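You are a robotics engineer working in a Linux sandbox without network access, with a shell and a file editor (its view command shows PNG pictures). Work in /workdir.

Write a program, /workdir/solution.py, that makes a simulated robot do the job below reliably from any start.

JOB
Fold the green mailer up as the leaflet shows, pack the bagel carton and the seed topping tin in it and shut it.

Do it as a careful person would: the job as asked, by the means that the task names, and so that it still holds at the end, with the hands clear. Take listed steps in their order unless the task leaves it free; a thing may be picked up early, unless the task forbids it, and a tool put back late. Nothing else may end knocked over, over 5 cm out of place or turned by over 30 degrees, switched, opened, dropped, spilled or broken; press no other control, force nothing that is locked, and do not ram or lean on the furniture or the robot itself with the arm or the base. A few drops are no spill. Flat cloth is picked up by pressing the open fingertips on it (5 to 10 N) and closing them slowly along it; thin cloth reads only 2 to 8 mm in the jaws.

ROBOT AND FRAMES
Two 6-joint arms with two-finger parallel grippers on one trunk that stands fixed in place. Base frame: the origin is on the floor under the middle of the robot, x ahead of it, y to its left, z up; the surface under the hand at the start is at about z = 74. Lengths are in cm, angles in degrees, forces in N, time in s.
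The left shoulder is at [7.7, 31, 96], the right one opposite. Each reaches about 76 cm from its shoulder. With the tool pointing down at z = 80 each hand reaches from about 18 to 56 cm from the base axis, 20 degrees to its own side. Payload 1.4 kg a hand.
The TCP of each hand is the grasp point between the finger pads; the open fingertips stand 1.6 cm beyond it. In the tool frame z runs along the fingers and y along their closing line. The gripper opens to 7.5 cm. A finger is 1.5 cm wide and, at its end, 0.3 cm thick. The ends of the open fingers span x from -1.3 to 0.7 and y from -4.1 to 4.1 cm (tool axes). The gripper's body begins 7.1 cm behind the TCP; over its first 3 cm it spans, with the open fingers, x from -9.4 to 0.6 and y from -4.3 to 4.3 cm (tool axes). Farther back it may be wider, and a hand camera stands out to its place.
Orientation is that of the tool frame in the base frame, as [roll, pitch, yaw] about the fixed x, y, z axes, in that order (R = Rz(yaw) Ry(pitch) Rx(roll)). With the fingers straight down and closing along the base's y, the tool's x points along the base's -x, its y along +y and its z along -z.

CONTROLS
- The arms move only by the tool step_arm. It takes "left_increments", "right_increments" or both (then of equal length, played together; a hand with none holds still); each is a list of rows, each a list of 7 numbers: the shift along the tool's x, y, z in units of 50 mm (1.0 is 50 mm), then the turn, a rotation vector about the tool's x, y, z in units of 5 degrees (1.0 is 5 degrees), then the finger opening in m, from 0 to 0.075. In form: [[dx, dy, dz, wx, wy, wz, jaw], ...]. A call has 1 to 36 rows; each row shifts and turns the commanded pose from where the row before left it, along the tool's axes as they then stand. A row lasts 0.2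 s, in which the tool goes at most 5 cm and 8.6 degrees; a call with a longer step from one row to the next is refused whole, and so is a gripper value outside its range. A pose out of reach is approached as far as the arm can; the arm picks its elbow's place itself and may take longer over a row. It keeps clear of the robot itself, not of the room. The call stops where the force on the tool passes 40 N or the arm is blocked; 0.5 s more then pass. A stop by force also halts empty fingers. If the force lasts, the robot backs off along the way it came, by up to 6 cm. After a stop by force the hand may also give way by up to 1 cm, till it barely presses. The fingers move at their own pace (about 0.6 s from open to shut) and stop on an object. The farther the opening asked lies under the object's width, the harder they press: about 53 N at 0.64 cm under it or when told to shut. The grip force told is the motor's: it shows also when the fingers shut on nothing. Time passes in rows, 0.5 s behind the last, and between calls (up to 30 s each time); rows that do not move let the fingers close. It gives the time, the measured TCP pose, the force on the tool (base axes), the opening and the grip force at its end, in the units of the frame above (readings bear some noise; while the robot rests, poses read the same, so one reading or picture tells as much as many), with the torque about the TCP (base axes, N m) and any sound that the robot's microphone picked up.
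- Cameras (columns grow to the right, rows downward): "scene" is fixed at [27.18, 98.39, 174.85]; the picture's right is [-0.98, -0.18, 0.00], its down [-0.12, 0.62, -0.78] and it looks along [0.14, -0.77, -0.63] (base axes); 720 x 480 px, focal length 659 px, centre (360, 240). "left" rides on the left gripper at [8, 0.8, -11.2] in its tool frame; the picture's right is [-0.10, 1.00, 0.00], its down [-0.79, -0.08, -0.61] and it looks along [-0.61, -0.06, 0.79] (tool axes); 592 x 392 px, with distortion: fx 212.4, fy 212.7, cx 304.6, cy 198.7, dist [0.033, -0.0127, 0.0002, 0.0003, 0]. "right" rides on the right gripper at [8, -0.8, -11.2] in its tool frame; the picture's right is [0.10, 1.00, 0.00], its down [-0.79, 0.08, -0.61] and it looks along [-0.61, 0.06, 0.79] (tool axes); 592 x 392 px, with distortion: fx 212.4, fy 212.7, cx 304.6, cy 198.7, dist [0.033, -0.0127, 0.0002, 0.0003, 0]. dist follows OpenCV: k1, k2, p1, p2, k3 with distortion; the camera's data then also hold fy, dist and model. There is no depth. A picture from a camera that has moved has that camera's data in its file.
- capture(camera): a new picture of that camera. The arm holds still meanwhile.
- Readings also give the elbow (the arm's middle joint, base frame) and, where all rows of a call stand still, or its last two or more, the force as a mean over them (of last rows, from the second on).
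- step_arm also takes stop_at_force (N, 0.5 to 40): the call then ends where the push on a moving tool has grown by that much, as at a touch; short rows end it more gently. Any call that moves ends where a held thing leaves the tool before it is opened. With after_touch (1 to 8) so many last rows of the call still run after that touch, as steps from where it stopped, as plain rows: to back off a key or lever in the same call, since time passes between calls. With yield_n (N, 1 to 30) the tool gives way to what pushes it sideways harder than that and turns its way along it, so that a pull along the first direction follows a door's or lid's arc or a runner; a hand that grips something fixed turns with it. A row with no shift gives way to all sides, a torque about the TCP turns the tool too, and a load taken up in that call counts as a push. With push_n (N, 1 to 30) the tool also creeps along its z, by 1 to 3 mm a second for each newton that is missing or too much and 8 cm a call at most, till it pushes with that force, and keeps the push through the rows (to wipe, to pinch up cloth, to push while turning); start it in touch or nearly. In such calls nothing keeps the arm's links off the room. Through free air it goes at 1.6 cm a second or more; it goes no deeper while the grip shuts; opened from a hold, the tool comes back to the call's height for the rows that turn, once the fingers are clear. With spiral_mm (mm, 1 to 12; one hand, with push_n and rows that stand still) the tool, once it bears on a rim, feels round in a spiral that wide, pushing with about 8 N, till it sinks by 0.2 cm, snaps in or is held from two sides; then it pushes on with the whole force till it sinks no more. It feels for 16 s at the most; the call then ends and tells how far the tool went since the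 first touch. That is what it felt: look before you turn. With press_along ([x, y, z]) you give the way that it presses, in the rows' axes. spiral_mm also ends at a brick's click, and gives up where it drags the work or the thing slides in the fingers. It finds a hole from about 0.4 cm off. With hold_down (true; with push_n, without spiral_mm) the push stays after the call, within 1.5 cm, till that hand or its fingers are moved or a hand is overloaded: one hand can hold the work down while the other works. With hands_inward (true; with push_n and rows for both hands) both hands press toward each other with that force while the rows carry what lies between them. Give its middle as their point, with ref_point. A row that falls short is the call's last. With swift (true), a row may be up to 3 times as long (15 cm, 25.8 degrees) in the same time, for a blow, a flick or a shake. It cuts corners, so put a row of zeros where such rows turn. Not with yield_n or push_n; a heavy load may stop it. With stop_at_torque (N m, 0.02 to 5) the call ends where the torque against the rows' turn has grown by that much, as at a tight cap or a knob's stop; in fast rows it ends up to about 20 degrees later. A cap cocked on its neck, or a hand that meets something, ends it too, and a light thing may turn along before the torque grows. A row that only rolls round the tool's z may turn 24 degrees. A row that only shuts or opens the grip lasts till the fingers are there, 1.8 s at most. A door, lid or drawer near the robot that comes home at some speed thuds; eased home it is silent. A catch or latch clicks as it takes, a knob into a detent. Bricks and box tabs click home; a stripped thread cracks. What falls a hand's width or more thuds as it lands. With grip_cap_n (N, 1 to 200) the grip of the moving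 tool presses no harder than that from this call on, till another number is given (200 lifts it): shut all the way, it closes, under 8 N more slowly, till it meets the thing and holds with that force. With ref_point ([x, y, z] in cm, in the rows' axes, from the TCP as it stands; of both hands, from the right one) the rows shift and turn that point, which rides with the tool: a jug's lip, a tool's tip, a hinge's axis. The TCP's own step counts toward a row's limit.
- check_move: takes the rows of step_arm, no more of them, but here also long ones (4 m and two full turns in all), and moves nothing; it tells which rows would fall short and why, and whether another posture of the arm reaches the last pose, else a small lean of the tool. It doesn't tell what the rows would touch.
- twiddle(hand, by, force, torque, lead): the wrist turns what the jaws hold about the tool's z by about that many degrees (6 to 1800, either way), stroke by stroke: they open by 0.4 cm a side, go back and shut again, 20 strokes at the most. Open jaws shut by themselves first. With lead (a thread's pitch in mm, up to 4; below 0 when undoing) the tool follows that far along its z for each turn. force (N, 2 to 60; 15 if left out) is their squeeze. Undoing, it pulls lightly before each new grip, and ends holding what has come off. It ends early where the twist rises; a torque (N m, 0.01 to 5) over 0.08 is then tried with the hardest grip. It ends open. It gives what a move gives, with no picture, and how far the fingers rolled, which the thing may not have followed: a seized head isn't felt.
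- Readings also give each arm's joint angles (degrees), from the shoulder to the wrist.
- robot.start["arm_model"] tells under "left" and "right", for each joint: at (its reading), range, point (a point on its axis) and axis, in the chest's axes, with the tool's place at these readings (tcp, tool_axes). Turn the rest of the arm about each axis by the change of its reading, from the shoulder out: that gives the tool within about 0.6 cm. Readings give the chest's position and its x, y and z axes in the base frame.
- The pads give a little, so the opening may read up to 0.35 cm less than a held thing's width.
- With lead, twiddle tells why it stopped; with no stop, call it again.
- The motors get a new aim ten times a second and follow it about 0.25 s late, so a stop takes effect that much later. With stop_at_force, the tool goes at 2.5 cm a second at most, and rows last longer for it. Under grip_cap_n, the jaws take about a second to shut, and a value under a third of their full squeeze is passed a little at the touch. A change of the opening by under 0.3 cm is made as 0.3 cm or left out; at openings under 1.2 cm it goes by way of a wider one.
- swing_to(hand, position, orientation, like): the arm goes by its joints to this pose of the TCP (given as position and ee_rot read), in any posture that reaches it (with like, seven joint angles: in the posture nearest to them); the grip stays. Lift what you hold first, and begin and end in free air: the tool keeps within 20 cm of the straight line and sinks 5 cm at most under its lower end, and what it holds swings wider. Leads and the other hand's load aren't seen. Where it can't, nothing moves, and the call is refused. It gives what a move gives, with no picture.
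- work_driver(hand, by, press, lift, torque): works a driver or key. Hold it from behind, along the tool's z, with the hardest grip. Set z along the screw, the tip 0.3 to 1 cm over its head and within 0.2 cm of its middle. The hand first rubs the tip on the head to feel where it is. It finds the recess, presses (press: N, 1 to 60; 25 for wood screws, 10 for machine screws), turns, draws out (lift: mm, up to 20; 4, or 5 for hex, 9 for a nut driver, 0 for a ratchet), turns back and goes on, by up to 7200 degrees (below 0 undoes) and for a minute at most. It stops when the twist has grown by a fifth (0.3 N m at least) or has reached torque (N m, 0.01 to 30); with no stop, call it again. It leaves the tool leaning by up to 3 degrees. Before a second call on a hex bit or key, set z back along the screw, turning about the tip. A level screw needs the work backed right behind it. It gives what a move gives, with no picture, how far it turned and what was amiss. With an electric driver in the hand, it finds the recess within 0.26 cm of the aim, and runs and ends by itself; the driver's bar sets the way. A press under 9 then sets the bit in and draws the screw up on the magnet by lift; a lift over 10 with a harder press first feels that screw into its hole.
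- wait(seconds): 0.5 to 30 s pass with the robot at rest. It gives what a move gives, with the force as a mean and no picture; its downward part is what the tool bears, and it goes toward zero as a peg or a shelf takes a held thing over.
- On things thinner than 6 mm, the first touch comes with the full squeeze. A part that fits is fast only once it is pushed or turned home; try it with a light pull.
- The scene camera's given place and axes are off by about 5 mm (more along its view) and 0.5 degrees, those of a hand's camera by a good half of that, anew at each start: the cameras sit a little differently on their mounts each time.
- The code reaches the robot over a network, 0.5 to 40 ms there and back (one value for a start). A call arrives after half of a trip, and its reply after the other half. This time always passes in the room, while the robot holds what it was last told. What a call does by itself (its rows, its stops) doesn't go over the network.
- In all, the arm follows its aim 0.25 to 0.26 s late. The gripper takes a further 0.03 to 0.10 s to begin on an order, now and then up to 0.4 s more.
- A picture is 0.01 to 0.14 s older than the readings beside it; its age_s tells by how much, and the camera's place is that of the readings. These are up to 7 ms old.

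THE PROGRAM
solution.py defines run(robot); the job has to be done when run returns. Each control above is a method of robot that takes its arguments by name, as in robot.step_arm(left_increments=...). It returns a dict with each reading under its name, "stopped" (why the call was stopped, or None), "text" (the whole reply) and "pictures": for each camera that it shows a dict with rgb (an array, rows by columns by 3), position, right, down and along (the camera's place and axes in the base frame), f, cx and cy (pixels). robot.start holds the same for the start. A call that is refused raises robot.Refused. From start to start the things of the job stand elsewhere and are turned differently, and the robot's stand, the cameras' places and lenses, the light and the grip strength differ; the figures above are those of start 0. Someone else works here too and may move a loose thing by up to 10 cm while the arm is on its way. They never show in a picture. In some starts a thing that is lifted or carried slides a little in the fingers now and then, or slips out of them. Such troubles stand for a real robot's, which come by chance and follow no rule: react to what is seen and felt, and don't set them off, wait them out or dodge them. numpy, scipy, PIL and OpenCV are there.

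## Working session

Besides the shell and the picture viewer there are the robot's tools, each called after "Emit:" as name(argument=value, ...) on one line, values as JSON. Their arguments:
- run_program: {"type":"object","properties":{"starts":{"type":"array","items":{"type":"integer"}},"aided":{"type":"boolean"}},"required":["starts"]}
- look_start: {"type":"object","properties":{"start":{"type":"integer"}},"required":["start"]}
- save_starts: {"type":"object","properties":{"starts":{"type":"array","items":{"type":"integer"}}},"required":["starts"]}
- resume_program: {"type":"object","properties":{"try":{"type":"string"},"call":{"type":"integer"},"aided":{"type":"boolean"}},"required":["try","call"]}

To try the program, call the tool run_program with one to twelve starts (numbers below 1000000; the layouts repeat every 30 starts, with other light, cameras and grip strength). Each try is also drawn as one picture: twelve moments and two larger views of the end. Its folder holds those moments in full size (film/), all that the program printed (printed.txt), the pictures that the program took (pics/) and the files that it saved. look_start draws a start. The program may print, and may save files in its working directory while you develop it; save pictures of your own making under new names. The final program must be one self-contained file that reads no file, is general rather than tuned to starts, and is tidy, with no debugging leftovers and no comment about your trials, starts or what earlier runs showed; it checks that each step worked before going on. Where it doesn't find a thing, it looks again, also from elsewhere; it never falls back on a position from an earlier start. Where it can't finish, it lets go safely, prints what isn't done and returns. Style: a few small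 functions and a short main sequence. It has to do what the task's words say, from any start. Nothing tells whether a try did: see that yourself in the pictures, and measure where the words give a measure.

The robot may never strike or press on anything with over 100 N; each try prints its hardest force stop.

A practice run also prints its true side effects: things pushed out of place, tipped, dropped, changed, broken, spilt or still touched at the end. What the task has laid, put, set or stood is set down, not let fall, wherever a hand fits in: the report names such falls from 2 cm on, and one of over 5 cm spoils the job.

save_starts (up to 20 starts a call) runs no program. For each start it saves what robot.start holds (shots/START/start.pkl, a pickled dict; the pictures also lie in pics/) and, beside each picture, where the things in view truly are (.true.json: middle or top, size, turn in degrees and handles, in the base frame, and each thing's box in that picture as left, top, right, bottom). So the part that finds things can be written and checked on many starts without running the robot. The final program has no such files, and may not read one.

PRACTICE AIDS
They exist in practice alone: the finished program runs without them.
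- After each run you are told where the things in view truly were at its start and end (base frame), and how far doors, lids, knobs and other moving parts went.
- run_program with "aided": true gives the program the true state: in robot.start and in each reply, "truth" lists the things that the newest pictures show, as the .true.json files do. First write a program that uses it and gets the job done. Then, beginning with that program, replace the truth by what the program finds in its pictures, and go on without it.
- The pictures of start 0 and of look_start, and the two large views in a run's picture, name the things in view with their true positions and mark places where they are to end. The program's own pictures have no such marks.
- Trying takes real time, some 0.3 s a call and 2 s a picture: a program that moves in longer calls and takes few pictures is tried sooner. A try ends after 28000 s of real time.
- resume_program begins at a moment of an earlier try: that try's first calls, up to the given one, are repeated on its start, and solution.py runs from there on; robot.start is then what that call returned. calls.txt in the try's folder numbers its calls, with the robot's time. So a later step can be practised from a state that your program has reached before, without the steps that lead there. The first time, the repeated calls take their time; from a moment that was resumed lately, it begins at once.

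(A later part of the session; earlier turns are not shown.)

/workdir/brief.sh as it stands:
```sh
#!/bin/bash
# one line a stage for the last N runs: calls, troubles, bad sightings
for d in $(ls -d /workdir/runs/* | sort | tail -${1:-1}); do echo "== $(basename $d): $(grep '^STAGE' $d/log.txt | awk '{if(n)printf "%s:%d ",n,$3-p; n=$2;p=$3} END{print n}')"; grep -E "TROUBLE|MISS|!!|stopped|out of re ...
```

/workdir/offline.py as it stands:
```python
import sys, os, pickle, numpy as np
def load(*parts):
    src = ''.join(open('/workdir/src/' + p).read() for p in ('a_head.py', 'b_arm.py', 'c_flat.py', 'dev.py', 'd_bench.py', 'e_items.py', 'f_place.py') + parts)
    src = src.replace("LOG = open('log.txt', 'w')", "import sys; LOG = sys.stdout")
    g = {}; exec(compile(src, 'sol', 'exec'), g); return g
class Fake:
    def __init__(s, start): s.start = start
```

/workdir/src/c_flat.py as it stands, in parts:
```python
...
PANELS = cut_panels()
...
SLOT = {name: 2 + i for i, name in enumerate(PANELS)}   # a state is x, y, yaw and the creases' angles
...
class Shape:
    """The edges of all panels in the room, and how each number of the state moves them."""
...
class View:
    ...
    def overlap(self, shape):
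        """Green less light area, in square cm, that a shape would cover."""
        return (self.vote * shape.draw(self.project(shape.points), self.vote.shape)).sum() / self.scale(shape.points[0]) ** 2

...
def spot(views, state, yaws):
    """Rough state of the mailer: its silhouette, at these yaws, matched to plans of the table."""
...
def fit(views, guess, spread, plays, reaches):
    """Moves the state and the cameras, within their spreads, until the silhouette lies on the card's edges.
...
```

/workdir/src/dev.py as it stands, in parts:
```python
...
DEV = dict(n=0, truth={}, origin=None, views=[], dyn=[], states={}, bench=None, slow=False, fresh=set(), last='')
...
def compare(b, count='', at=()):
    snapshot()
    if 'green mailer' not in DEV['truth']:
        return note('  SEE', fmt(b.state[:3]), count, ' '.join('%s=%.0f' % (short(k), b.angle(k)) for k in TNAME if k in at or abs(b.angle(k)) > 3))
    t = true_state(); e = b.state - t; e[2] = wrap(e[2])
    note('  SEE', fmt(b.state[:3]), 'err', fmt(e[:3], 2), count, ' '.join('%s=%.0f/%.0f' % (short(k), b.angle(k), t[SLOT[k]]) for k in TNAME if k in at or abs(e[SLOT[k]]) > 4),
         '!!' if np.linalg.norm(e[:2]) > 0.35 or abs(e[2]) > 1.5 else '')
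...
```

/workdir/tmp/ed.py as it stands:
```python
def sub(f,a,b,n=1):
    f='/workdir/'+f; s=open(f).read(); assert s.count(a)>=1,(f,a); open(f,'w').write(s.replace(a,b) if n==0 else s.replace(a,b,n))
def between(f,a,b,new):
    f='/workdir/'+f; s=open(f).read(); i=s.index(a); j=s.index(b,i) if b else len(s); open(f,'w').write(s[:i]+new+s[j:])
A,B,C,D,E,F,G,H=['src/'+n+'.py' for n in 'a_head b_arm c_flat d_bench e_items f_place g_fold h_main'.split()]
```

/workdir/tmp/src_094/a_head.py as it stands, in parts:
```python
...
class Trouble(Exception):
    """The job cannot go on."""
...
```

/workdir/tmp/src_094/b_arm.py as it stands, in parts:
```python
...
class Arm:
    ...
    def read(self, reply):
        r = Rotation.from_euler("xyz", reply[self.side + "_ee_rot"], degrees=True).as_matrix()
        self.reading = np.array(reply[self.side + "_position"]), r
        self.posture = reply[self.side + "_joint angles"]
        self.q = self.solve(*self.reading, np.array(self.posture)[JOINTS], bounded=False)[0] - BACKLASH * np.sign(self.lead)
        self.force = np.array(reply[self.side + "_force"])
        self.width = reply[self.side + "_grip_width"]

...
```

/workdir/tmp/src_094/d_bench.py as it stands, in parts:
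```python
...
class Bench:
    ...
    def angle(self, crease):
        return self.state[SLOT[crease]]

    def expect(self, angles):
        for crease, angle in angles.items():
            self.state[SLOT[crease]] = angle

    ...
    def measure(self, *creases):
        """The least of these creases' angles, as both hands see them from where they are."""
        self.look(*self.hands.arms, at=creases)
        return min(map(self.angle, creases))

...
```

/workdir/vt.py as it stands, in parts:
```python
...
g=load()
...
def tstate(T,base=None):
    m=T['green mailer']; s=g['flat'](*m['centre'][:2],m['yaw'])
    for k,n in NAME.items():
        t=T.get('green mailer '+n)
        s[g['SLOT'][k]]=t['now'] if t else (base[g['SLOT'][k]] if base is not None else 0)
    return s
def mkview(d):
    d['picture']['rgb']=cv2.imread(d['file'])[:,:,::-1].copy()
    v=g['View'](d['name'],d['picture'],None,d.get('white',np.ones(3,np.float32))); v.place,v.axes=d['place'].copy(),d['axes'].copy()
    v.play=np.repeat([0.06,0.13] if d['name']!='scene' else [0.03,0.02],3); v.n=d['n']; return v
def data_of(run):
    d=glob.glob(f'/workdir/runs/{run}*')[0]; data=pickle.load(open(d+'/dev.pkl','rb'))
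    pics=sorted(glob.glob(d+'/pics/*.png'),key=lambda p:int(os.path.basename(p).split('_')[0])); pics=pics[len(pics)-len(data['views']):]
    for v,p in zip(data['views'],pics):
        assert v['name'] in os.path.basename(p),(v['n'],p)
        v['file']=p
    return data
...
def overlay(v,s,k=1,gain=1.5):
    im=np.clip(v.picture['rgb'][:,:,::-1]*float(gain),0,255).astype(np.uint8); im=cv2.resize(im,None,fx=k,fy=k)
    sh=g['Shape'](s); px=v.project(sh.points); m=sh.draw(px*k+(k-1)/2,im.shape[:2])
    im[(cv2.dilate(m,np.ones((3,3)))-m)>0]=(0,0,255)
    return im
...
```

```bash
cd /workdir && ./brief.sh 6 260 14; sed -n '/STAGE carton/,$p' runs/095_start28/log.txt | cut -c1-330 | head -40
```

```text
== 095_start12: lay:63 lbe:25 rbe:25 front:73 rfe:31 lfe:31 right:51 left:43 carton:27 tin:23 wings:30 shut:113 end
144 R(7.1 -4.1 3.8) e(0.1 -0.9 -0.4) F(0 -0 1) j0.0/36 M(40.0 4.6 -44) fw=78 stopped in row 1 (right hand): the arm was blocked (hand on something outside); the commanded pose is now the measured one 
TROUBLE an arm was stopped 144
273 R(8.9 0.1 3.2) e(-0.5 0.1 0.2) F(0 0 -0) j1.7/1 M(39.6 0.2 -89 tilt1) bw=90 fw=84 lbe=88 rfe=90 riw=99 row=89 rwt=71 stopped in row 7 (right hand): the held thing left the tool; the commanded pose is now the measured one 
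317 L(-9.0 -0.5 2.8) e(0.4 -0.5 -0.2) F(-0 -1 1) j1.5/9 M(39.1 -0.4 -91) liw=98 lwt=74 rwt=79 stopped in row 9 (left hand): the held thing left the tool; the commanded pose is now the measured one 
 SEE (39.5 -0.2 -89.3) err (0.30 0.14 2.72) 374 lw=4/0 !!
 SEE (50.4 0.7 -55.0) err (3.20 1.61 29.97) 64 lid=74/44 tuck=90/38 !!
 SEE (47.3 0.3 -76.3) err (1.02 0.43 8.67) 170 lid=59/48 tuck=90/35 !!
TROUBLE the lid does not stay shut 463
TROUBLE the lid does not stay shut 486
MISS right 0.6 at [45.17 9.3 84. ] q [ 48.5 74.13 13.39 74.2 88.05 -40.86]
MISS right 0.3 at [45.17 9.3 82. ] q [ 48.5 76.33 13.39 72.88 88.04 -40.82]
MISS right 0.7 at [45.4 8.86 86.23] q [ 48.1 71.65 13.4 75.66 88.27 -40.99]
TROUBLE the lid does not stay shut 509
MISS right 1.0 at [46.81 7.94 86. ] q [ 46.35 72.01 13.39 74.39 89.72 -33.71]
Trouble: the lid does not stay shut
Trouble: a place is out of reach
Not done: shutting the lid
== 095_start18: lay:67 lbe:25 rbe:25 front:40 rfe:31 lfe:18 right:49 left:43 carton:28 tin:28 wings:30 shut:53 end
 SEE (39.7 -0.4 -92.4) err (-0.05 0.06 1.64) 505 !!
The mailer is folded, packed and shut.
== 095_start27: lay:64 lbe:25 rbe:25 front:40 rfe:29 lfe:18 right:65 left:41 carton:28 tin:25 wings:30 shut:40 end
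The mailer is folded, packed and shut.
== 095_start28: lay:79 lbe:25 rbe:25 front:68 rfe:31 lfe:18 right:48 left:42 carton:76 end
348 L(-37.4 -12.4 2.3) e(-0.0 -0.5 1.5) F(0 0 3) j7.5/0 ["left hand out of reach, approached as far as the arm can: row 4 (row 4: the arm would meet the robot's body; short by 0.3 cm and 0.0 degrees)"]
TROUBLE an arm was stopped 348
349 L(-37.4 -12.4 2.3) e(-0.0 0.0 -0.0) F(-1 -0 3) j7.5/0 ["left hand out of reach, approached as far as the arm can: row 1 (row 1: the arm would meet the robot's body; short by 0.5 cm and 1.0 degrees)"]
353 L(-37.4 -12.4 2.3) e(-0.0 0.0 -1.0) F(1 1 3) j7.5/0 ["left hand out of reach, approached as far as the arm can: row 1 (row 1: the arm would meet the robot's body; short by 0.5 cm and 1.0 degrees)"]
367 L(-35.9 -12.2 2.2) e(0.1 -0.4 1.3) F(-1 -0 2) j7.5/0 lbe=90 ["left hand out of reach, approached as far as the arm can: row 6 (row 6: the arm would meet the robot's body; short by 1.2 cm and 0.0 degrees)"]
TROUBLE an arm was stopped 367
368 L(-35.8 -12.3 2.0) e(0.1 -0.1 -0.2) F(-1 -1 2) j7.5/0 ["left hand out of reach, approached as far as the arm can: row 1 (row 1: the arm would meet the robot's body; short by 0.4 cm and 1.0 degrees)"]
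372 L(-35.8 -12.4 2.0) e(-0.0 0.0 -1.0) F(-1 -1 2) j7.5/0 ["left hand out of reach, approached as far as the arm can: row 1 (row 1: the arm would meet the robot's body; short by 0.6 cm and 1.0 degrees)"]
386 L(-34.2 -12.0 2.0) e(0.1 -0.3 1.1) F(-1 0 3) j7.5/0 lbe=90 ["left hand out of reach, approached as far as the arm can: row 6 (row 6: the arm would meet the robot's body; short by 1.3 cm and 0.0 degrees)"]
TROUBLE an arm was stopped 386
387 L(-34.2 -12.0 2.0) e(0.0 0.0 -0.0) F(-1 -0 2) j7.5/0 ["left hand out of reach, approached as far as the arm can: row 1 (row 1: the arm would meet the robot's body; short by 0.5 cm and 1.0 degrees)"]
391 L(-34.2 -12.1 1.9) e(-0.0 0.0 -1.0) F(-2 0 1) j7.5/0 ["left hand out of reach, approached as far as the arm can: row 1 (row 1: the arm would meet the robot's body; short by 0.6 cm and 1.0 degrees)"]
405 L(-32.3 -11.7 1.9) e(0.1 -0.2 1.0) F(-0 0 2) j7.5/0 ["left hand out of reach, approached as far as the arm can: row 6 (row 6: the arm would meet the robot's body; short by 1.1 cm and 0.0 degrees)"]
TROUBLE an arm was stopped 405
Trouble: an arm was stopped
Trouble: an arm was stopped
Not done: packing the carton, packing the tin, the lid's wings, shutting the lid
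== 095_start29: lay:68 lbe:25 rbe:25 front:39 rfe:31 lfe:18 right:51 left:43 carton:28 tin:25 wings:30 shut:40 end
The mailer is folded, packed and shut.
== 095_start9: lay:69 lbe:25 rbe:25 front:40 rfe:28 lfe:18 right:63 left:41 carton:28 tin:25 wings:30 shut:53 end
The mailer is folded, packed and shut.
STAGE carton 336
337  L(0.0 -2.2 10.0) e(0.0 -0.2 0.0) F(-0 -1 0) j6.4/0   
338   left lfe=90 rfe=90
in tray None [ 38.93   0.72 -90.89]
339  L(-0.2 -2.6 10.6) e(-0.3 -0.3 -0.5) F(-1 -0 -3) j6.4/0   
340  L(-19.1 -1.4 13.9) e(-0.2 -0.1 -0.1) F(2 6 -0) j7.0/0 rfe=90 row=90  
341  L(-26.0 -4.1 12.9) e(0.0 -0.1 -0.1) F(2 -6 -2) j7.0/0   
342  L(-37.2 -4.6 7.6) e(-0.0 -0.0 -0.3) F(0 -1 1) j7.5/0 bw=89 fw=89  
343   left liw=99 low=90
  ITEM bagel (31.2 38.1 1.3) (27.8 37.9 75.1 2.0)
344  L(-37.2 -8.3 7.9) e(0.1 0.0 0.0) F(-0 5 0) j7.5/0   
345   left rbe=90 riw=100
  ITEM bagel (27.5 38.3 1.9) (27.8 37.9 75.1 2.0)
346  L(-37.4 -12.0 7.8) e(0.0 -0.0 -0.1) F(-1 4 0) j7.5/0   
  ITEM bagel (27.5 38.3 1.9) (27.8 37.9 75.1 2.0)
348  L(-37.4 -12.4 2.3) e(-0.0 -0.5 1.5) F(0 0 3) j7.5/0   ["left hand out of reach, approached as far as the arm can: row 4 (row 4: the arm would meet the robot's body; short by 0.3 cm and 0.0 degrees)"]
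TROUBLE an arm was stopped 348
349  L(-37.4 -12.4 2.3) e(-0.0 0.0 -0.0) F(-1 -0 3) j7.5/0   ["left hand out of reach, approached as far as the arm can: row 1 (row 1: the arm would meet the robot's body; short by 0.5 cm and 1.0 degrees)"]
350  R(19.3 -1.0 13.9) e(-0.1 -0.0 0.0) F(1 -2 0) j7.0/0   
351  R(19.3 -1.0 13.9) e(-0.1 -0.1 0.0) F(1 -0 1) j7.5/0   
352  R(19.1 -1.1 25.6) e(-0.2 -0.0 -0.3) F(2 -7 -6) j7.5/0   
353  L(-37.4 -12.4 2.3) e(-0.0 0.0 -1.0) F(1 1 3) j7.5/0   ["left hand out of reach, approached as far as the arm can: row 1 (row 1: the arm would meet the robot's body; short by 0.5 cm and 1.0 degrees)"]
354  R(19.0 -1.2 26.4) e(-0.1 -0.1 -0.3) F(2 -3 -2) j7.5/0   
355  R(19.0 -0.9 13.9) e(0.0 -0.2 -0.1) F(0 0 3) j7.2/0   
358   right lbe=90
  SEE (38.9 0.7 -90.9) err (-0.17 0.09 0.08) 364  
359  L(0.2 -2.4 9.9) e(0.2 -0.4 -0.1) F(-4 -3 1) j6.3/0   
360   left lfe=90 rfe=90 riw=100
in tray None [ 38.93   0.69 -90.92]
361  L(0.1 -2.8 10.5) e(-0.1 -0.5 -0.4) F(0 1 -2) j6.3/0   
362  L(-18.9 -1.6 13.9) e(0.1 -0.3 -0.1) F(2 6 -0) j6.9/0 lbe=90 row=90  
363 anchor left [-0.02 -0.12 -0.17] [ 0.15 -0.16  0.16]
364  L(-25.9 -4.1 13.0) e(0.1 -0.1 -0.0) F(2 -7 -0) j6.9/0   
365  L(-37.3 -12.2 7.9) e(0.1 -0.2 -0.0) F(-0 1 -1) j7.5/0 bw=89 fw=89  
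366   left low=90 rbe=90
  ITEM bagel (27.6 36.9 2.5) (27.9 36.4 75.1 3.0)
367  L(-35.9 -12.2 2.2) e(0.1 -0.4 1.3) F(-1 -0 2) j7.5/0 lbe=90  ["left hand out of reach, approached as far as the arm can: row 6 (row 6: the arm would meet the robot's body; short by 1.2 cm and 0.0 degrees)"]
TROUBLE an arm was stopped 367
368  L(-35.8 -12.3 2.0) e(0.1 -0.1 -0.2) F(-1 -1 2) j7.5/0   ["left hand out of reach, approached as far as the arm can: row 1 (row 1: the arm would meet the robot's body; short by 0.4 cm and 1.0 degrees)"]
369  R(19.0 -1.0 13.6) e(0.0 -0.1 -0.1) F(-0 1 2) j7.2/0   
```

```bash
cd /workdir && sed -n '/STAGE wings/,$p' runs/095_start12/log.txt | grep -v more | cut -c1-300 | head -150
```

```text
STAGE wings 392
395   right bw=90 fw=89
  SEE (38.9 -0.4 -89.9) err (-0.11 -0.01 0.13) 487 lw=4/0 rw=3/1 
396  L(-4.9 6.0 12.9) e(0.1 0.1 -0.1) F(-1 2 2) j5.0/0   
397  L(-5.0 5.9 12.6) e(0.0 0.0 -0.4) F(-1 -0 2) j0.2/52 M(39.1 -0.5 -90)  
  SEE (39.0 -0.5 -89.5) err (-0.09 0.03 0.53) 322 lw=4/0 
400  R(12.1 8.8 13.0) e(0.3 1.0 0.0) F(2 2 2) j7.0/0 M(38.9 -0.5 -90) rlw=13  
401  R(4.9 5.5 12.3) e(0.5 -0.4 -0.7) F(4 -8 0) j1.2/1 M(39.2 -0.6 -89) rlw=167  
402  R(4.9 5.6 12.3) e(0.5 -0.3 -0.7) F(4 -4 0) j0.7/26 M(39.1 -0.6 -90) rlw=172  
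403  R(4.9 5.6 12.3) e(0.4 -0.3 -0.7) F(3 -5 -1) j0.7/26   
404  L(-4.9 5.8 12.6) e(0.1 0.0 -0.4) F(-0 -0 1) j4.0/0 M(39.2 -0.4 -91)  
405  L(-18.0 5.7 14.9) e(-0.0 0.0 -0.1) F(4 -6 -0) j4.0/0 M(39.2 -0.4 -92)  
407   left M(39.2 -0.3 -92) rbe=90 rfe=90
  SEE (39.5 -0.2 -89.3) err (0.30 0.14 2.72) 374 lw=4/0 !!
408  L(-12.0 8.7 12.9) e(-0.2 0.8 -0.1) F(-1 -4 0) j7.0/0 M(39.0 -0.3 -90) liw=99 llw=14  
409  L(-5.1 5.7 12.3) e(-0.7 -0.1 -0.7) F(-1 -3 -0) j1.0/2 M(39.4 -0.1 -93) llw=169  
410  L(-5.1 5.5 12.3) e(-0.7 -0.4 -0.7) F(-4 -5 0) j0.7/31 M(39.3 -0.3 -91) llw=172  
411  L(-5.1 5.5 12.3) e(-0.7 -0.4 -0.7) F(-3 -5 -1) j0.7/31 rfe=90  
412  R(5.1 5.3 12.3) e(0.3 -0.1 -0.7) F(2 -1 -0) j2.5/0 M(39.7 -0.7 -87) rlw=153  
413  R(13.8 3.1 14.0) e(-0.2 -0.1 -0.0) F(-2 -5 -1) j7.4/0 M(39.6 -0.8 -87) rlw=103  
414  R(13.9 3.1 14.6) e(0.0 -0.0 -0.4) F(-1 1 -3) j7.4/0   
415  R(19.1 -1.3 14.0) e(0.1 -0.1 -0.0) F(1 -1 -1) j7.1/0 fw=89  
416  L(-5.0 5.5 12.3) e(-0.6 -0.4 -0.7) F(-1 -1 -1) j2.5/0 M(40.2 -1.1 -89) llw=141  
417  L(-14.0 2.9 13.9) e(-0.0 -0.2 -0.1) F(2 -4 -1) j7.4/0 M(39.9 -1.4 -88) llw=103 rbe=90  
418  L(-14.2 2.6 14.6) e(-0.2 -0.3 -0.3) F(0 2 -2) j7.4/0   
419  L(-19.1 -0.9 13.9) e(-0.1 -0.1 -0.1) F(-1 1 -3) j7.1/0 fw=89  
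421   left bw=90
422   right lbe=90
  SEE (39.8 -1.4 -87.5) err (-0.11 0.04 0.47) 446 lw=102/103 rw=104/103 
STAGE shut 422
  SEE (39.8 -1.4 -87.5) err (-0.11 0.04 0.48) 442 lid=0/-0 
426  L(-13.0 -3.6 1.0) e(-4.1 -3.1 -5.7) F(-1 -5 2) j0.0/40 bw=90  
  SEE (39.8 -1.4 -87.6) err (-0.09 -0.04 0.44) 276  
429  R(2.2 5.8 21.3) e(0.2 0.2 0.1) F(3 -4 -3) j4.0/0   
430  R(2.2 5.8 21.3) e(0.2 0.1 0.1) F(3 -4 -0) j0.2/52 M(40.1 -1.4 -88) tf=3  
431  R(1.9 8.8 20.4) e(-0.1 1.0 1.0) F(1 1 -0) j0.2/52 M(46.6 -0.9 -87) fw=90 l=5 tf=36  
432  R(2.1 8.4 20.0) e(0.1 0.6 0.5) F(0 1 -2) j3.0/0 l=2  
433  R(2.0 5.3 22.9) e(0.0 0.1 0.1) F(-2 4 -2) j3.0/0   
434  R(2.0 13.7 25.2) e(0.0 0.0 -0.1) F(6 -11 -6) j7.0/0   
435  R(2.0 5.7 18.5) e(-0.0 -0.1 -0.1) F(-2 1 1) j7.0/0 M(46.5 -0.9 -87 tilt5) bw=91 l=22 llw=102 tf=55  
436  R(2.0 5.0 16.9) e(0.0 -0.0 -0.4) F(1 -2 2) j7.0/0 M(46.5 -0.9 -87 tilt3) l=30  
437  R(2.0 5.1 16.2) e(0.0 0.6 -0.1) F(-1 3 3) j7.0/0 M(46.6 -0.9 -87) l=34  
438  R(2.0 4.6 16.1) e(0.0 0.2 -0.2) F(5 -5 -2) j7.0/0 M(46.6 -0.9 -87 tilt2)  
439  R(2.0 2.9 15.3) e(0.0 0.2 -0.5) F(-5 9 2) j4.3/0 l=38 tf=56  
440  R(2.1 1.6 14.9) e(0.1 0.2 -0.2) F(-4 7 2) j4.3/0 M(46.6 -0.9 -87 tilt5) l=41 tf=55  
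441  R(2.0 0.2 13.7) e(0.0 0.4 -0.1) F(-4 5 2) j4.3/0 M(46.5 -0.9 -87 tilt8) l=47  
442  R(1.9 -1.3 12.3) e(-0.1 0.1 0.1) F(-5 6 1) j4.3/0 l=53 tf=54  
443  R(1.9 -2.0 11.1) e(-0.1 0.3 0.4) F(-2 4 0) j4.3/1 M(46.6 -0.9 -87) l=54 tf=46  
444  R(1.9 -2.5 9.9) e(-0.1 0.1 0.3) F(-0 1 4) j4.3/0 l=60  
445  R(2.0 -3.0 8.2) e(-0.0 -0.1 -0.0) F(4 -5 1) j4.3/0 l=67 tf=47  
446  R(2.0 -3.2 6.8) e(-0.0 -0.2 -0.2) F(1 -3 1) j4.3/0 M(46.8 -0.9 -86) l=74  
447  R(2.1 -3.5 7.8) e(0.1 -0.2 -0.3) F(4 -7 1) j4.3/0 tf=46  
448  L(-17.9 -1.2 11.7) e(0.1 -0.2 -0.3) F(0 -1 -3) j0.0/40   
449  R(3.1 -6.2 5.8) e(1.1 -1.2 -1.3) F(2 -3 -1) j7.4/0 M(47.2 -0.9 -85) l=78  
450  R(3.3 -6.4 11.6) e(0.3 -0.2 -0.2) F(0 0 -4) j7.4/0 l=44 tf=38  
451  R(19.3 -2.0 14.0) e(0.4 -0.2 0.0) F(-1 4 -0) j7.2/0   
452  L(-17.9 -1.3 12.6) e(0.0 -0.1 -0.2) F(1 -0 -2) j0.0/40   
453  L(-19.1 -0.2 13.9) e(-0.1 0.0 -0.0) F(-0 2 -1) j7.0/0   
  SEE (50.4 0.7 -55.0) err (3.20 1.61 29.97) 64 lid=74/44 tuck=90/38 !!
457  R(0.4 -3.7 6.8) e(0.4 -0.2 0.4) F(1 -1 8) j0.0/41 l=87 tf=35  
458  R(0.5 -3.5 7.6) e(0.5 -0.0 0.6) F(1 8 3) j0.0/40 l=79  
459  R(0.6 -3.8 12.0) e(0.1 -0.3 -0.6) F(0 0 -4) j0.0/40 l=48  
460  R(15.1 -11.8 13.7) e(0.1 -0.1 -0.3) F(4 8 1) j7.0/0   
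462   left M(46.3 -0.1 -85)
463   right lfe=90
  SEE (47.3 0.3 -76.3) err (1.02 0.43 8.67) 170 lid=59/48 tuck=90/35 !!
TROUBLE the lid does not stay shut 463
464  L(-18.9 -4.3 13.9) e(-0.0 -0.1 -0.0) F(1 4 1) j7.0/0   
465  L(-18.9 -4.3 13.9) e(-0.1 -0.0 -0.1) F(-1 -0 -0) j7.5/0   
466  L(-19.1 -4.6 25.6) e(-0.2 -0.3 -0.2) F(-3 -2 -3) j7.5/0   
467  R(18.8 -2.4 13.6) e(0.1 0.1 -0.1) F(-1 5 1) j7.0/0   
468  R(18.8 -2.4 13.6) e(0.1 0.1 -0.1) F(-0 4 -0) j7.5/0   
469  R(19.1 -2.2 25.6) e(0.3 0.2 0.1) F(-2 -12 -5) j7.5/0   
470  L(-19.1 -4.7 26.4) e(-0.1 -0.1 -0.3) F(-2 -3 -3) j7.5/0   
471  L(-18.7 3.2 14.0) e(0.0 -0.3 -0.0) F(-3 -7 -2) j7.0/0   
472  R(19.3 -2.4 26.5) e(0.2 -0.1 0.0) F(-1 -6 -3) j7.5/0   
473  R(18.2 -5.5 13.9) e(-0.0 -0.0 -0.1) F(1 9 2) j7.0/0   
475   left rfe=90
  SEE (46.2 -0.0 -84.9) err (-0.09 0.08 0.14) 418 lid=59/48 tuck=90/35 
  SEE (46.2 -0.0 -84.8) err (-0.09 0.09 0.17) 529 lid=86/48 tuck=90/35 
480  R(0.7 -4.1 6.3) e(0.7 -0.6 -0.1) F(2 -0 10) j0.0/36 M(48.6 8.4 -95) l=74  
481  R(0.5 -3.7 6.8) e(0.5 -0.2 -0.2) F(4 -4 -2) j0.0/36 M(48.8 8.8 -95) l=71  
482  R(0.5 -3.9 11.6) e(0.1 -0.2 -0.2) F(1 0 -3) j0.0/36 M(48.8 8.9 -96) l=49  
483  R(19.0 -2.9 13.6) e(0.1 -0.2 -0.4) F(-1 7 2) j7.0/0   
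485   left bw=91
  SEE (48.7 9.0 -96.0) err (-0.12 0.07 -0.00) 524 lid=49/49 tuck=90/35 
TROUBLE the lid does not stay shut 486
487  L(-9.9 -3.6 14.1) e(0.0 0.0 0.0) F(1 2 1) j7.0/0   
488  L(-9.9 -3.6 14.0) e(0.0 0.1 -0.0) F(-0 -4 -0) j7.5/0   
489  L(-10.0 -3.6 26.0) e(-0.1 -0.1 0.0) F(1 -8 -5) j7.5/0 M(48.8 8.8 -96) l=48  
490  R(28.5 -0.9 13.3) e(0.1 -0.2 -0.3) F(-1 4 -0) j7.0/0   
491  R(28.5 -0.9 13.2) e(0.1 -0.2 -0.4) F(-2 4 -0) j7.5/0   
492  R(29.0 -1.2 24.9) e(0.5 -0.3 -0.4) F(1 -6 -4) j7.5/0   
493  L(-10.0 -3.7 27.0) e(-0.0 -0.1 -0.1) F(-0 -7 -3) j7.5/0   
494  L(-18.7 -3.0 13.8) e(0.1 0.0 -0.2) F(1 5 2) j7.1/0   
495  R(29.3 -1.4 25.5) e(0.3 -0.1 -0.4) F(-1 -2 0) j7.5/0   
496  R(19.2 1.0 13.7) e(0.2 -0.0 -0.3) F(1 -2 3) j7.1/0   
499   right lfe=90 liw=99
  SEE (48.7 9.0 -95.8) err (-0.13 0.16 0.17) 439 tuck=90/35 
  SEE (48.7 8.9 -95.9) err (-0.15 0.14 0.14) 505 lid=87/48 tuck=90/35 
MISS right 0.6 at [45.17  9.3  84.  ] q [ 48.5   74.13  13.39  74.2   88.05 -40.86]
MISS right 0.3 at [45.17  9.3  82.  ] q [ 48.5   76.33  13.39  72.88  88.04 -40.82]
503  R(0.8 -3.9 6.7) e(0.8 -0.3 0.3) F(4 -3 9) j0.0/40 M(52.2 16.1 -105) l=75  
504  R(0.4 -3.2 7.2) e(0.3 0.3 0.3) F(-3 2 2) j0.0/40 M(52.5 16.5 -105) l=74  
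MISS right 0.7 at [45.4   8.86 86.23] q [ 48.1   71.65  13.4   75.66  88.27 -40.99]
505  R(1.0 -3.7 11.1) e(0.4 -0.3 -1.0) F(1 -0 -2) j0.0/40 M(52.5 16.6 -106) l=48  
506  R(19.1 1.2 14.2) e(0.1 0.2 0.2) F(-2 2 0) j7.0/0   
508   left bw=91
509   right riw=101
  SEE (52.3 16.8 -105.4) err (-0.16 0.17 0.56) 499 lid=47/48 tuck=90/35 
TROUBLE the lid does not stay shut 509
510  L(-9.4 -7.5 13.5) e(0.1 0.0 -0.2) F(1 -2 0) j7.1/0   
511  L(-9.4 -7.6 13.3) e(0.0 -0.1 -0.4) F(1 -3 0) j7.5/0   
512  L(-9.7 -7.7 25.5) e(-0.2 -0.1 0.2) F(5 -10 -5) j7.5/0   
513  R(27.4 2.7 13.9) e(0.0 -0.0 -0.0) F(-3 2 0) j7.0/0   
514  R(27.3 2.7 13.9) e(0.0 -0.0 -0.0) F(-1 1 -1) j7.5/0   
515  R(27.6 3.0 26.1) e(0.2 0.3 0.3) F(8 -10 -6) j7.5/0   
516  L(-9.8 -7.7 26.6) e(-0.1 0.0 0.1) F(2 -2 -2) j7.5/0   
517  L(-18.1 -6.3 13.8) e(-0.1 -0.3 -0.2) F(3 -2 1) j7.1/0   
518  R(27.7 3.1 27.2) e(0.2 0.1 0.1) F(4 -6 -4) j7.5/0   
519  R(18.5 4.3 14.2) e(-0.1 0.2 0.2) F(-3 4 1) j7.0/0   
  SEE (52.4 16.8 -105.5) err (-0.13 0.19 0.52) 385 tuck=90/35 
  SEE (52.4 16.8 -105.5) err (-0.13 0.18 0.52) 394 lid=86/48 tuck=90/35 
MISS right 1.0 at [46.81  7.94 86.  ] q [ 46.35  72.01  13.39  74.39  89.72 -33.71]
TROUBLE a place is out of reach 525
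526  L(-18.1 -6.6 13.4) e(-0.1 -0.2 -0.4) F(1 -2 1) j7.1/0   
527  L(-18.2 -6.6 13.4) e(-0.1 -0.2 -0.4) F(2 -2 1) j7.5/0   
528  L(-18.5 -6.2 25.8) e(-0.1 -0.0 0.3) F(-1 4 3) j7.5/0   
529  R(18.3 4.4 14.3) e(-0.1 0.1 0.1) F(7 -5 -2) j7.0/0   
530  R(18.2 4.5 14.3) e(-0.2 0.2 0.1) F(0 0 -0) j7.5/0   
MISS right 0.5 at [ 51.85  -1.97 100.34] q [ 31.37  55.54  13.42  80.06  80.88 -27.96]
531  R(18.2 4.7 26.8) e(-0.1 0.3 0.6) F(3 -0 -1) j7.5/0   
MISS left 0.5 at [ 51.34  36.22 100.77] q [-11.69  40.12  40.1   86.    67.55 -64.32]
MISS left 0.6 at [ 51.34  36.22 100.77] q [-11.69  40.27  39.74  86.    67.55 -64.31]
532  L(-18.8 -5.5 26.8) e(0.0 -0.1 -0.1) F(2 -2 -1) j7.5/0   
533  L(-18.2 -6.3 14.2) e(-0.2 -0.2 0.2) F(-3 1 2) j7.1/0   
534  R(18.5 4.5 27.9) e(0.0 0.1 0.3) F(3 -3 -2) j7.5/0   
535  R(18.7 3.8 11.5) e(0.2 -0.3 -2.5) F(-8 7 0) j7.1/0   
STAGE end 535
```

```bash
cd /workdir && for d in runs/08[4-9]* runs/09*; do l=$(sed -n '/STAGE shut/,$p' $d/log.txt | grep -m1 -E '^[0-9]+  L' | cut -c1-90); m=$(sed -n '/STAGE shut/,$p' $d/log.txt | grep -E 'SEE' | head -1| cut -c1-60); t=$(sed -n '/STAGE shut/,$p' $d/log.txt | grep -E '^[0-9]+  R' | sed -n 3p | cut -c1-110); [ -n "$l" ] && echo "$(basename $d) $l |$m | $t"; done | sed -e 's/  */ /g'
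```

```text
084_start1 418 L(-9.0 -1.1 6.3) e(-0.2 -0.6 -0.4) F(-1 -1 21) j0.0/39 bw=90 liw=99 | SEE (38.7 -1.0 -90.2) err (-0.04 -0.19 -0.19) 621 lid=1/0 | 423 R(2.1 7.8 19.3) e(0.1 0.1 -0.1) F(2 -3 1) j0.2/51 bw=89 l=-21 rbe=90 tf=61 
084_start10 424 L(-9.1 -1.0 6.3) e(-0.3 -0.5 -0.4) F(-0 1 20) j0.0/42 llw=102 | SEE (40.2 -1.0 -92.6) err (-0.18 0.05 0.36) 439 lid=0/-0 | 429 R(2.0 8.0 19.5) e(-0.0 0.2 -0.0) F(1 -0 2) j0.2/55 bw=89 fw=90 l=-22 tf=62 
084_start11 404 L(-9.0 -1.1 6.2) e(-0.2 -0.6 -0.5) F(-0 -2 21) j0.0/39 bw=90 | SEE (40.5 0.2 -84.3) err (-0.03 -0.01 0.65) 476 lid=1/0 | 393 R(3.0 -6.0 3.8) e(-0.0 0.2 0.0) F(-2 5 0) j0.2/52 M(39.0 -0.1 -91 tilt4) 
084_start2 447 L(-9.1 -1.0 6.3) e(-0.4 -0.5 -0.4) F(-0 0 21) j0.0/39 | SEE (41.6 -0.6 -88.7) err (-0.08 -0.01 0.27) 456 lid=-0/-1 | 436 R(2.9 -5.7 4.1) e(-0.1 0.6 0.3) F(-1 6 4) j0.2/51 M(39.6 -0.1 -91 tilt5) 
084_start4 406 L(-9.2 -0.8 6.4) e(-0.4 -0.3 -0.3) F(-0 -1 20) j0.0/40 | SEE (40.0 -0.8 -87.3) err (-0.23 -0.08 0.68) 522 lid=2/1 r | 411 R(2.2 7.9 19.5) e(0.2 0.1 0.0) F(0 0 1) j0.2/52 M(40.2 -0.7 -87) bw=88 fw=90 l=-22 tf=62 
084_start9 402 L(-8.8 -0.5 6.2) e(-0.0 -0.0 -0.5) F(-1 1 20) j0.0/39 M(38.4 0.1 -91) bw=90 fw=89 liw | SEE (41.7 -2.1 -90.3) err (-0.06 -0.06 -0.32) 550 lid=0/-1 | 391 R(3.2 -6.2 3.7) e(0.2 0.1 -0.1) F(-2 5 -0) j0.2/52 M(38.9 -0.3 -92 tilt4) 
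085_start13 476 L(-9.1 -1.1 6.5) e(-0.2 -0.6 -0.2) F(-2 0 20) j0.0/34 bw=83 fw=86 liw=103 lwt=76 | SEE (35.2 -1.4 -92.4) err (-0.10 0.02 0.56) 339 front=87/8 | 465 R(3.3 -7.0 3.8) e(0.3 -0.8 -0.0) F(-0 -1 2) j0.2/50 M(37.9 0.0 -91) fw=86 
085_start14 407 L(-9.2 -0.9 6.3) e(-0.3 -0.4 -0.4) F(-0 -1 18) j0.0/44 | SEE (38.7 -1.4 -92.9) err (-0.15 -0.02 0.07) 497 lid=0/-1 | 412 R(2.2 8.0 19.4) e(0.2 0.2 -0.1) F(1 3 0) j0.2/58 M(39.0 -1.4 -93) bw=88 l=-22 tf=62 
085_start15 394 L(-9.6 -0.7 6.3) e(-0.7 -0.2 -0.4) F(1 3 19) j0.0/40 llw=102 | SEE (39.0 -1.3 -91.6) err (-0.15 -0.09 -0.56) 550 lid=0/-1 | 399 R(2.1 8.2 19.3) e(0.1 0.4 -0.2) F(0 -0 0) j0.2/52 bw=89 l=-22 tf=62 
085_start17 388 L(-9.6 -0.8 6.2) e(-0.7 -0.3 -0.5) F(-0 2 17) j0.0/39 | SEE (39.7 -0.7 -91.7) err (-0.17 0.15 0.31) 558 lid=1/-0 | 393 R(2.0 7.9 19.4) e(-0.0 0.1 -0.0) F(2 1 0) j0.2/50 bw=89 l=-24 tf=63 
087_start14 407 L(-9.2 -0.9 6.3) e(-0.3 -0.4 -0.4) F(-0 2 20) j0.0/44 lwt=81 | SEE (38.8 -1.4 -92.9) err (-0.15 -0.02 0.09) 491 lid=0/-1 | 412 R(2.2 7.9 19.5) e(0.2 0.1 -0.0) F(2 0 -0) j0.2/58 M(39.0 -1.4 -93) bw=89 l=-22 tf=62 
092_start13 404 L(-9.1 -0.9 6.5) e(-0.2 -0.4 -0.2) F(-1 -1 18) j0.0/39 bw=90 | SEE (39.8 -0.7 -93.8) err (-0.04 0.04 -0.77) 511 lid=1/-1 | 409 R(2.1 7.8 19.6) e(0.1 0.1 0.1) F(3 -0 1) j0.2/50 bw=89 fw=90 l=-23 rbe=90 tf=62 
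092_start15 402 L(-9.3 -1.1 6.3) e(-0.4 -0.6 -0.4) F(-0 2 19) j0.0/40 bw=90 | SEE (40.2 -0.5 -89.8) err (-0.12 0.03 0.20) 542 lid=-0/-1 | 407 R(1.9 8.0 19.5) e(-0.1 0.2 0.0) F(2 -3 0) j0.2/52 bw=89 l=-22 tf=62 
092_start16 383 L(-9.1 -1.0 6.4) e(-0.2 -0.5 -0.3) F(-1 1 18) j0.0/43 | SEE (40.5 -0.4 -88.8) err (-0.19 0.09 0.16) 507 lid=0/-0 r | 372 R(3.3 -5.9 3.7) e(0.3 0.4 -0.1) F(-3 4 -1) j0.2/56 M(39.4 -0.3 -92 tilt4) 
092_start19 423 L(-9.2 -0.8 6.3) e(-0.3 -0.3 -0.4) F(-3 -0 19) j0.0/46 bw=90 fw=89 | SEE (40.7 -1.1 -89.3) err (-0.09 0.04 -0.32) 502 lid=0/-0 | 412 R(2.9 -5.9 4.1) e(-0.1 0.4 0.3) F(-3 5 0) j0.3/60 M(39.3 -0.3 -92 tilt4) 
094_start21 381 L(-9.2 -0.8 6.3) e(-0.3 -0.3 -0.4) F(-2 -3 19) j0.0/38 | SEE (39.9 -0.3 -93.0) err (-0.07 0.04 -0.02) 447 lid=0/-0 | 386 R(2.0 7.8 19.6) e(-0.0 0.0 0.2) F(3 -2 -0) j0.2/51 bw=89 fw=90 l=-23 tf=62 
094_start22 387 L(-9.4 -1.3 6.2) e(-0.5 -0.8 -0.5) F(-1 -1 17) j0.0/44 | SEE (39.8 -0.7 -90.4) err (-0.22 -0.00 0.63) 547 lid=0/-0 | 392 R(2.1 7.8 19.4) e(0.1 0.0 -0.1) F(2 -2 -0) j0.2/58 bw=89 fw=90 l=-21 tf=60 
094_start23 435 L(-9.0 -0.6 6.4) e(-0.1 -0.1 -0.3) F(-1 -3 18) j0.0/35 | SEE (40.1 -0.8 -92.2) err (-0.07 -0.09 -0.16) 511 lid=1/-0 | 440 R(2.1 8.1 19.5) e(0.1 0.3 -0.0) F(-0 0 0) j0.2/50 bw=89 l=-24 tf=64 
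094_start24 377 L(-9.2 -1.0 6.3) e(-0.3 -0.5 -0.4) F(-1 3 19) j0.0/39 | SEE (39.3 -0.6 -89.9) err (-0.18 -0.02 0.15) 460 lid=0/0 | 382 R(2.1 8.1 19.3) e(0.1 0.3 -0.1) F(-1 4 1) j0.2/50 bw=89 l=-24 tf=64 
094_start25 402 L(-9.3 -0.7 6.3) e(-0.4 -0.2 -0.4) F(-2 -1 19) j0.0/34 bw=90 | SEE (39.6 -0.6 -89.0) err (-0.07 -0.05 0.01) 476 lid=1/0 | 407 R(2.0 8.1 19.5) e(0.0 0.3 -0.0) F(3 -1 -0) j0.2/50 M(39.8 -0.6 -89) bw=88 l=-23 tf=63 
094_start26 389 L(-9.3 -0.8 6.4) e(-0.4 -0.3 -0.3) F(-1 1 19) j0.0/39 bw=90 | SEE (40.1 -0.7 -92.1) err (-0.08 -0.02 -0.08) 532 lid=0/-1 | 394 R(1.9 8.0 19.4) e(-0.1 0.3 -0.1) F(0 1 -0) j0.2/55 bw=89 l=-23 tf=63 
095_start12 426 L(-13.0 -3.6 1.0) e(-4.1 -3.1 -5.7) F(-1 -5 2) j0.0/40 bw=90 | SEE (39.8 -1.4 -87.5) err (-0.11 0.04 0.48) 442 lid=0/-0 | 431 R(1.9 8.8 20.4) e(-0.1 1.0 1.0) F(1 1 -0) j0.2/52 M(46.6 -0.9 -87) fw=90 l=5 tf=36 
095_start18 401 L(-9.2 -0.8 6.2) e(-0.3 -0.3 -0.5) F(-1 4 18) j0.0/41 bw=90 | SEE (40.6 -1.2 -92.9) err (-0.10 -0.08 0.11) 557 lid=-0/-0 | 390 R(3.2 -6.2 3.5) e(0.2 0.0 -0.3) F(-2 4 0) j0.2/54 M(38.8 -0.1 -91 tilt4) 
095_start27 394 L(-9.0 -1.0 6.4) e(-0.1 -0.5 -0.3) F(-1 -2 19) j0.0/43 | SEE (39.3 0.1 -90.7) err (-0.22 0.10 0.34) 478 lid=1/0 | 399 R(1.9 7.9 19.5) e(-0.1 0.1 0.1) F(1 0 -1) j0.2/56 bw=89 l=-23 tf=63 
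095_start29 387 L(-9.5 -1.0 6.1) e(-0.6 -0.5 -0.6) F(-0 2 17) j0.0/39 | SEE (39.4 -1.1 -89.1) err (-0.15 0.01 -0.14) 423 lid=1/0 | 392 R(2.1 8.1 19.4) e(0.1 0.3 -0.1) F(-0 0 1) j0.2/50 bw=89 fw=90 l=-24 tf=63 
095_start9 409 L(-9.1 -0.8 6.4) e(-0.2 -0.3 -0.3) F(-1 -1 18) j0.0/40 bw=90 fw=89 | SEE (40.5 -1.7 -93.6) err (-0.06 -0.06 -0.56) 517 lid=1/0 | 398 R(3.0 -6.1 3.7) e(0.0 0.2 -0.1) F(-0 2 -1) j0.2/52 M(39.0 -0.2 -92 tilt4) 
```

```bash
cd /workdir && sed -n '/^goal/,/STAGE lbe/p' runs/095_start28/log.txt | cut -c1-200 | head -24; grep -E 'bagel' runs/095_start28/log.txt | head
```

```text
goal [ 38.2   0.  -90. ]
15  L(23.9 46.0 91.8) e(-0.1 -0.0 -0.2) F(1 2 -1) j0.0/41 R(24.0 -45.9 92.0) e(0.0 0.1 -0.0) F(1 0 -2) j0.0/39   
  ITEM bagel None (31.2 18.8 75.1 -90.0)
17  L(25.9 27.7 94.0) e(-0.1 -0.3 0.0) F(3 2 1) j7.5/0   
  ITEM bagel (31.2 19.3 90.0) (31.2 18.8 75.1 -90.0)
19  L(30.9 19.5 81.9) e(-0.2 0.1 -0.0) F(-2 1 1) j7.5/0   
  ITEM bagel (31.4 18.6 89.4) (31.2 18.8 75.1 -90.0)
21  L(31.3 18.7 74.7) e(-0.1 0.1 -0.1) F(2 1 0) j7.5/0   
22  L(31.5 18.5 74.8) e(0.1 -0.1 -0.1) F(-2 1 -3) j7.5/0   
23  L(31.8 18.4 74.9) e(0.4 -0.2 0.1) F(0 1 0) j5.5/11   
24  L(31.8 18.4 74.9) e(0.4 -0.2 0.1) F(-1 1 1) j5.5/11   
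25  L(34.5 37.8 74.9) e(-0.4 -0.2 -0.1) F(0 -0 4) j5.5/12   
26  L(34.6 37.7 75.0) e(-0.4 -0.3 -0.0) F(1 0 -0) j7.5/0   
27  L(34.4 37.8 83.0) e(-0.2 0.1 0.0) F(-1 0 -4) j7.5/0   
  ITEM seed  (28.6 -48.7 32.5) (28.7 -48.7 74.8 -67.0)
  SEE (41.9 -17.9 33.8) err (-0.05 0.04 -0.24)   
32  L(40.7 -5.0 79.4) e(-0.1 -0.3 0.1) F(-9 9 0) j0.0/43 R(40.6 -27.3 79.3) e(-0.2 0.4 -0.0) F(-3 -0 1) j0.0/39   
33  L(42.6 8.7 74.1) e(0.2 0.5 -0.2) F(6 -9 8) j0.0/42 R(42.2 -14.6 74.2) e(-0.2 0.2 -0.1) F(-6 -7 10) j0.0/39 M(43.2 -7.8 34)  
34  L(42.4 14.7 86.0) e(-0.2 0.0 -0.1) F(5 -2 -0) j7.0/0 R(42.2 -20.6 86.0) e(0.0 0.0 -0.2) F(5 3 -3) j7.0/0   
  SEE (43.2 -7.8 34.2) err (0.03 0.02 0.24)   
38  L(35.2 2.8 79.4) e(0.1 -0.2 0.1) F(2 -2 3) j0.0/43 R(49.2 -15.1 79.3) e(0.1 0.1 0.0) F(-9 -3 1) j0.0/43   
39  L(46.8 8.9 74.1) e(0.5 0.4 -0.2) F(-8 2 10) j0.0/43 R(32.8 -9.0 74.3) e(0.4 0.7 0.0) F(6 -1 8) j0.0/43 M(41.5 -5.2 3)  
40  L(46.7 15.0 85.6) e(-0.1 0.1 -0.5) F(3 -2 -2) j7.0/0 R(33.0 -14.9 86.3) e(0.3 0.1 -0.0) F(1 1 -2) j7.0/0   
  SEE (41.5 -5.1 2.5) err (0.01 0.12 -0.49)   
  ITEM bagel None (31.2 18.8 75.1 -90.0)
  ITEM bagel (31.2 19.3 90.0) (31.2 18.8 75.1 -90.0)
  ITEM bagel (31.4 18.6 89.4) (31.2 18.8 75.1 -90.0)
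  ITEM bagel (31.2 38.1 1.3) (27.8 37.9 75.1 2.0)
  ITEM bagel (27.5 38.3 1.9) (27.8 37.9 75.1 2.0)
  ITEM bagel (27.5 38.3 1.9) (27.8 37.9 75.1 2.0)
  ITEM bagel (27.6 36.9 2.5) (27.9 36.4 75.1 3.0)
  ITEM bagel (27.8 35.3 0.6) (28.1 34.8 75.1 0.0)
  ITEM bagel (27.9 33.4 -2.5) (28.1 33.0 75.1 -3.0)
```

```bash
cd /workdir && grep -n "held" src/*.py | grep -v '"""'; cat > tmp/lk.py <<'E'
import sys; sys.path.insert(0,'/workdir')
from vt import *
from multiprocessing import Pool
cv2.setNumThreads(1)
S=g['SLOT']
class FakeEyes:
    def __init__(s,views): s.views=list(views)
    def take(s,name): return mkview(s.views.pop(0))
class A: side=''
def redo(data,look,at=None):
    n,k,state,at0=look; V=[v for v in data['views'] if n-k<v['n']<=n]
    b=g['Bench'](None,FakeEyes(V)); b.state=state.copy(); g['compare']=lambda *a:0
    try: b.look(*[A]*(k-1),at=at or at0)
    except g['Trouble']: return None,tstate(V[-1]['truth'],state)
    return b.state,tstate(V[-1]['truth'],state)
def job(run):
    data=data_of(run); o=[]
    for look in data['looks'] or []:
        if 'lid' in look[3]:
            t0=time.time(); s,t=redo(data,look,('lid','tuck')); 
            o.append('none' if s is None else '%d: %.0f/%.0f %.0f/%.0f%s'%(look[0],s[S['lid']],t[S['lid']],s[S['tuck']],t[S['tuck']],' !!%s'%(s-t)[:3] if np.linalg.norm((s-t)[:2])>.5 or abs((s-t)[2])>2 else ''))
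    return run+' '+' | '.join(o)
if __name__=='__main__':
    runs=sorted(os.path.basename(d) for d in glob.glob('/workdir/runs/09*') if 'STAGE shut' in open(d+'/log.txt').read())
    with Pool(2) as p:
        for l in p.imap(job,runs): print(l)
E
cd tmp && cat > p1.py <<'E'
from ed import *
between(D,'    def look(','    def measure(','''    def look(self, *arms, at=()):
        """Measures the mailer's place and the creases in at, with the scene camera and these hands."""
        views = [self.eyes.take(name) for name in ["scene"] + [arm.side for arm in arms]]
        slots = [SLOT[crease] for crease in at]
        spread = np.r_[2, 2, 5, np.full(len(PANELS) - 1, 3.0)]
        spread[slots] = 10
        DEV.setdefault('looks', []).append((DEV['n'], len(views), self.state.copy(), at))  # dev

        def score(state):
            return sum(view.overlap(Shape(state)) for view in views)

        def bent(state, slots, angle):
            return np.where(np.isin(np.arange(len(state)), slots), angle, state)

        def scan(state):
            for slot in slots:
                state = max((bent(state, slot, angle) for angle in range(-30, 121, 6)),
                            key=lambda tried: score(tried) - 0.02 * abs(tried - self.state)[slot])
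            return state

        def moved(state):
            return spot(views[:1], state, state[2] + np.arange(-32, 33, 4))
        guesses = [self.state, scan(self.state), moved(self.state)]
        if len(slots) > 1:
            guesses += [scan(bent(self.state, slots, 45)), moved(bent(self.state, slots, 45))]
        fits = [scan(fit(views, guess, spread, [view.play / 100 for view in views], (2.5, 1.5, 0.8))[0]) for guess in guesses]
        best = max(fits, key=lambda state: score(state) + 30 * (state is fits[0]))
        found, count, _ = fit(views, best, spread, [view.play for view in views], (0.8, 0.4, 0.25))
        if count < 60:
            raise Trouble("the mailer is not to be seen")
        self.state[[0, 1, 2] + slots] = found[[0, 1, 2] + slots]
        self.expect({wall: min(self.angle(wall), 89) for wall in ("front", "back")})
        compare(self, count, at)  # dev

''')
E
python3 p1.py && time python3 lk.py
```

```text
src/d_bench.py:30:    def look(self, *arms, at=(), held=False):
src/d_bench.py:34:        spread = np.r_[np.multiply([2, 2, 5], 0.01 if held else 1), np.full(len(PANELS) - 1, 3.0)]
src/d_bench.py:46:        guesses = [self.state] + [scan(self.state), spot(views[:1], self.state, self.state[2] + np.arange(-32, 33, 4))] * (not held)
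src/g_fold.py:175:    at, held = side.at, other.pose()[0]
src/g_fold.py:186:    bench.state[:2] += (other.pose()[0] - held)[:2]
092_start13 403: 1/-1 -1/-0 | 433: 78/91 93/88 | 440: 78/91 93/88
092_start15 401: -0/-1 21/0 | 434: 87/92 89/88 | 441: 87/92 89/88
092_start16 369: 0/-0 -1/-0 | 414: 93/89 84/91 | 421: 92/92 85/88
092_start19 409: -0/-0 27/-0 | 452: 87/88 90/92 | 459: 87/91 90/88
094_start21 380: 0/-0 1/0 | 410: 92/89 85/90 | 417: 87/91 89/88
094_start22 386: 0/-0 -1/-0 | 416: 92/91 85/88 | 423: 85/92 91/88
094_start23 434: 1/-0 -1/0 | 466: 83/91 92/89 | 473: 87/91 89/88
094_start24 376: 0/0 0/-0 | 408: 87/91 89/88 | 415: 87/91 89/88
094_start25 401: 1/0 1/0 | 431: 87/91 89/89 | 438: 87/91 90/88
094_start26 388: -0/-1 -0/-0 | 418: 93/90 84/89 | 425: 93/91 84/88
095_start12 425: 0/-0 0/-0 | 456: 48/44 12/38 | 463: 125/48 15/35 !![ 3.48  1.29 28.97] | 479: 86/48 89/35 | 486: 47/49 46/35 | 502: 87/48 87/35 | 509: 47/48 120/35 | 525: 47/48 34/35
095_start18 387: 0/-0 -2/-0 | 430: 86/91 90/88 | 437: 92/91 85/88
095_start27 393: 1/0 0/-0 | 423: 87/89 89/91 | 430: 91/91 86/88
095_start29 386: 1/0 1/-0 | 416: 87/91 89/88 | 423: 90/91 87/88
095_start9 395: 1/0 -1/-0 | 438: 92/91 85/88 | 445: 91/92 86/88
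real	0m37.216s
user	1m11.542s
sys	0m0.217s
```

```bash
cd /workdir && cat > tmp/v1.py <<'E'
import sys; sys.path.insert(0,'/workdir')
from vt import *
S=g['SLOT']; data=data_of('095_start12'); ims=[]
for look in data['looks']:
    if look[0] in (463,479):
        n,k,state,at=look; V=[v for v in data['views'] if n-k<v['n']<=n]; t=tstate(V[-1]['truth'],state); views=[mkview(v) for v in V]
        w=t.copy(); w[S['lid']],w[S['tuck']]=86,89
        print(n,[round(v.overlap(g['Shape'](t))) for v in views],[round(v.overlap(g['Shape'](w))) for v in views], state, t)
        ims.append(np.hstack([cv2.resize(overlay(v,t,1,1.2),(592,392)) for v in views]))
cv2.imwrite('/workdir/tmp/a.png',np.vstack(ims))
E
python3 tmp/v1.py
```

```text
463 [-54, 310, 187] [-31, 282, 144] [ 50.4    0.71 -55.03  89.    89.    74.38  90.    90.    90.    90.    80.   100.   101.98  90.    90.    90.    80.   100.   104.49] [ 46.3  -0.1 -85.   89.8  91.2  47.7  34.9  89.5  89.5  89.6  79.8  99.4 102.3  89.5  89.5  89.7  78.4 100.8 103.1]
479 [-23, 334, 141] [13, 303, 125] [ 46.21  -0.02 -84.86  89.    89.    59.2   90.    90.    90.    90.    80.   100.   101.98  90.    90.    90.    80.   100.   104.49] [ 46.3  -0.1 -85.   89.8  91.2  47.7  34.9  89.5  89.5  89.6  79.8  99.4 102.3  89.5  89.5  89.7  78.4 100.8 103.1]
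```

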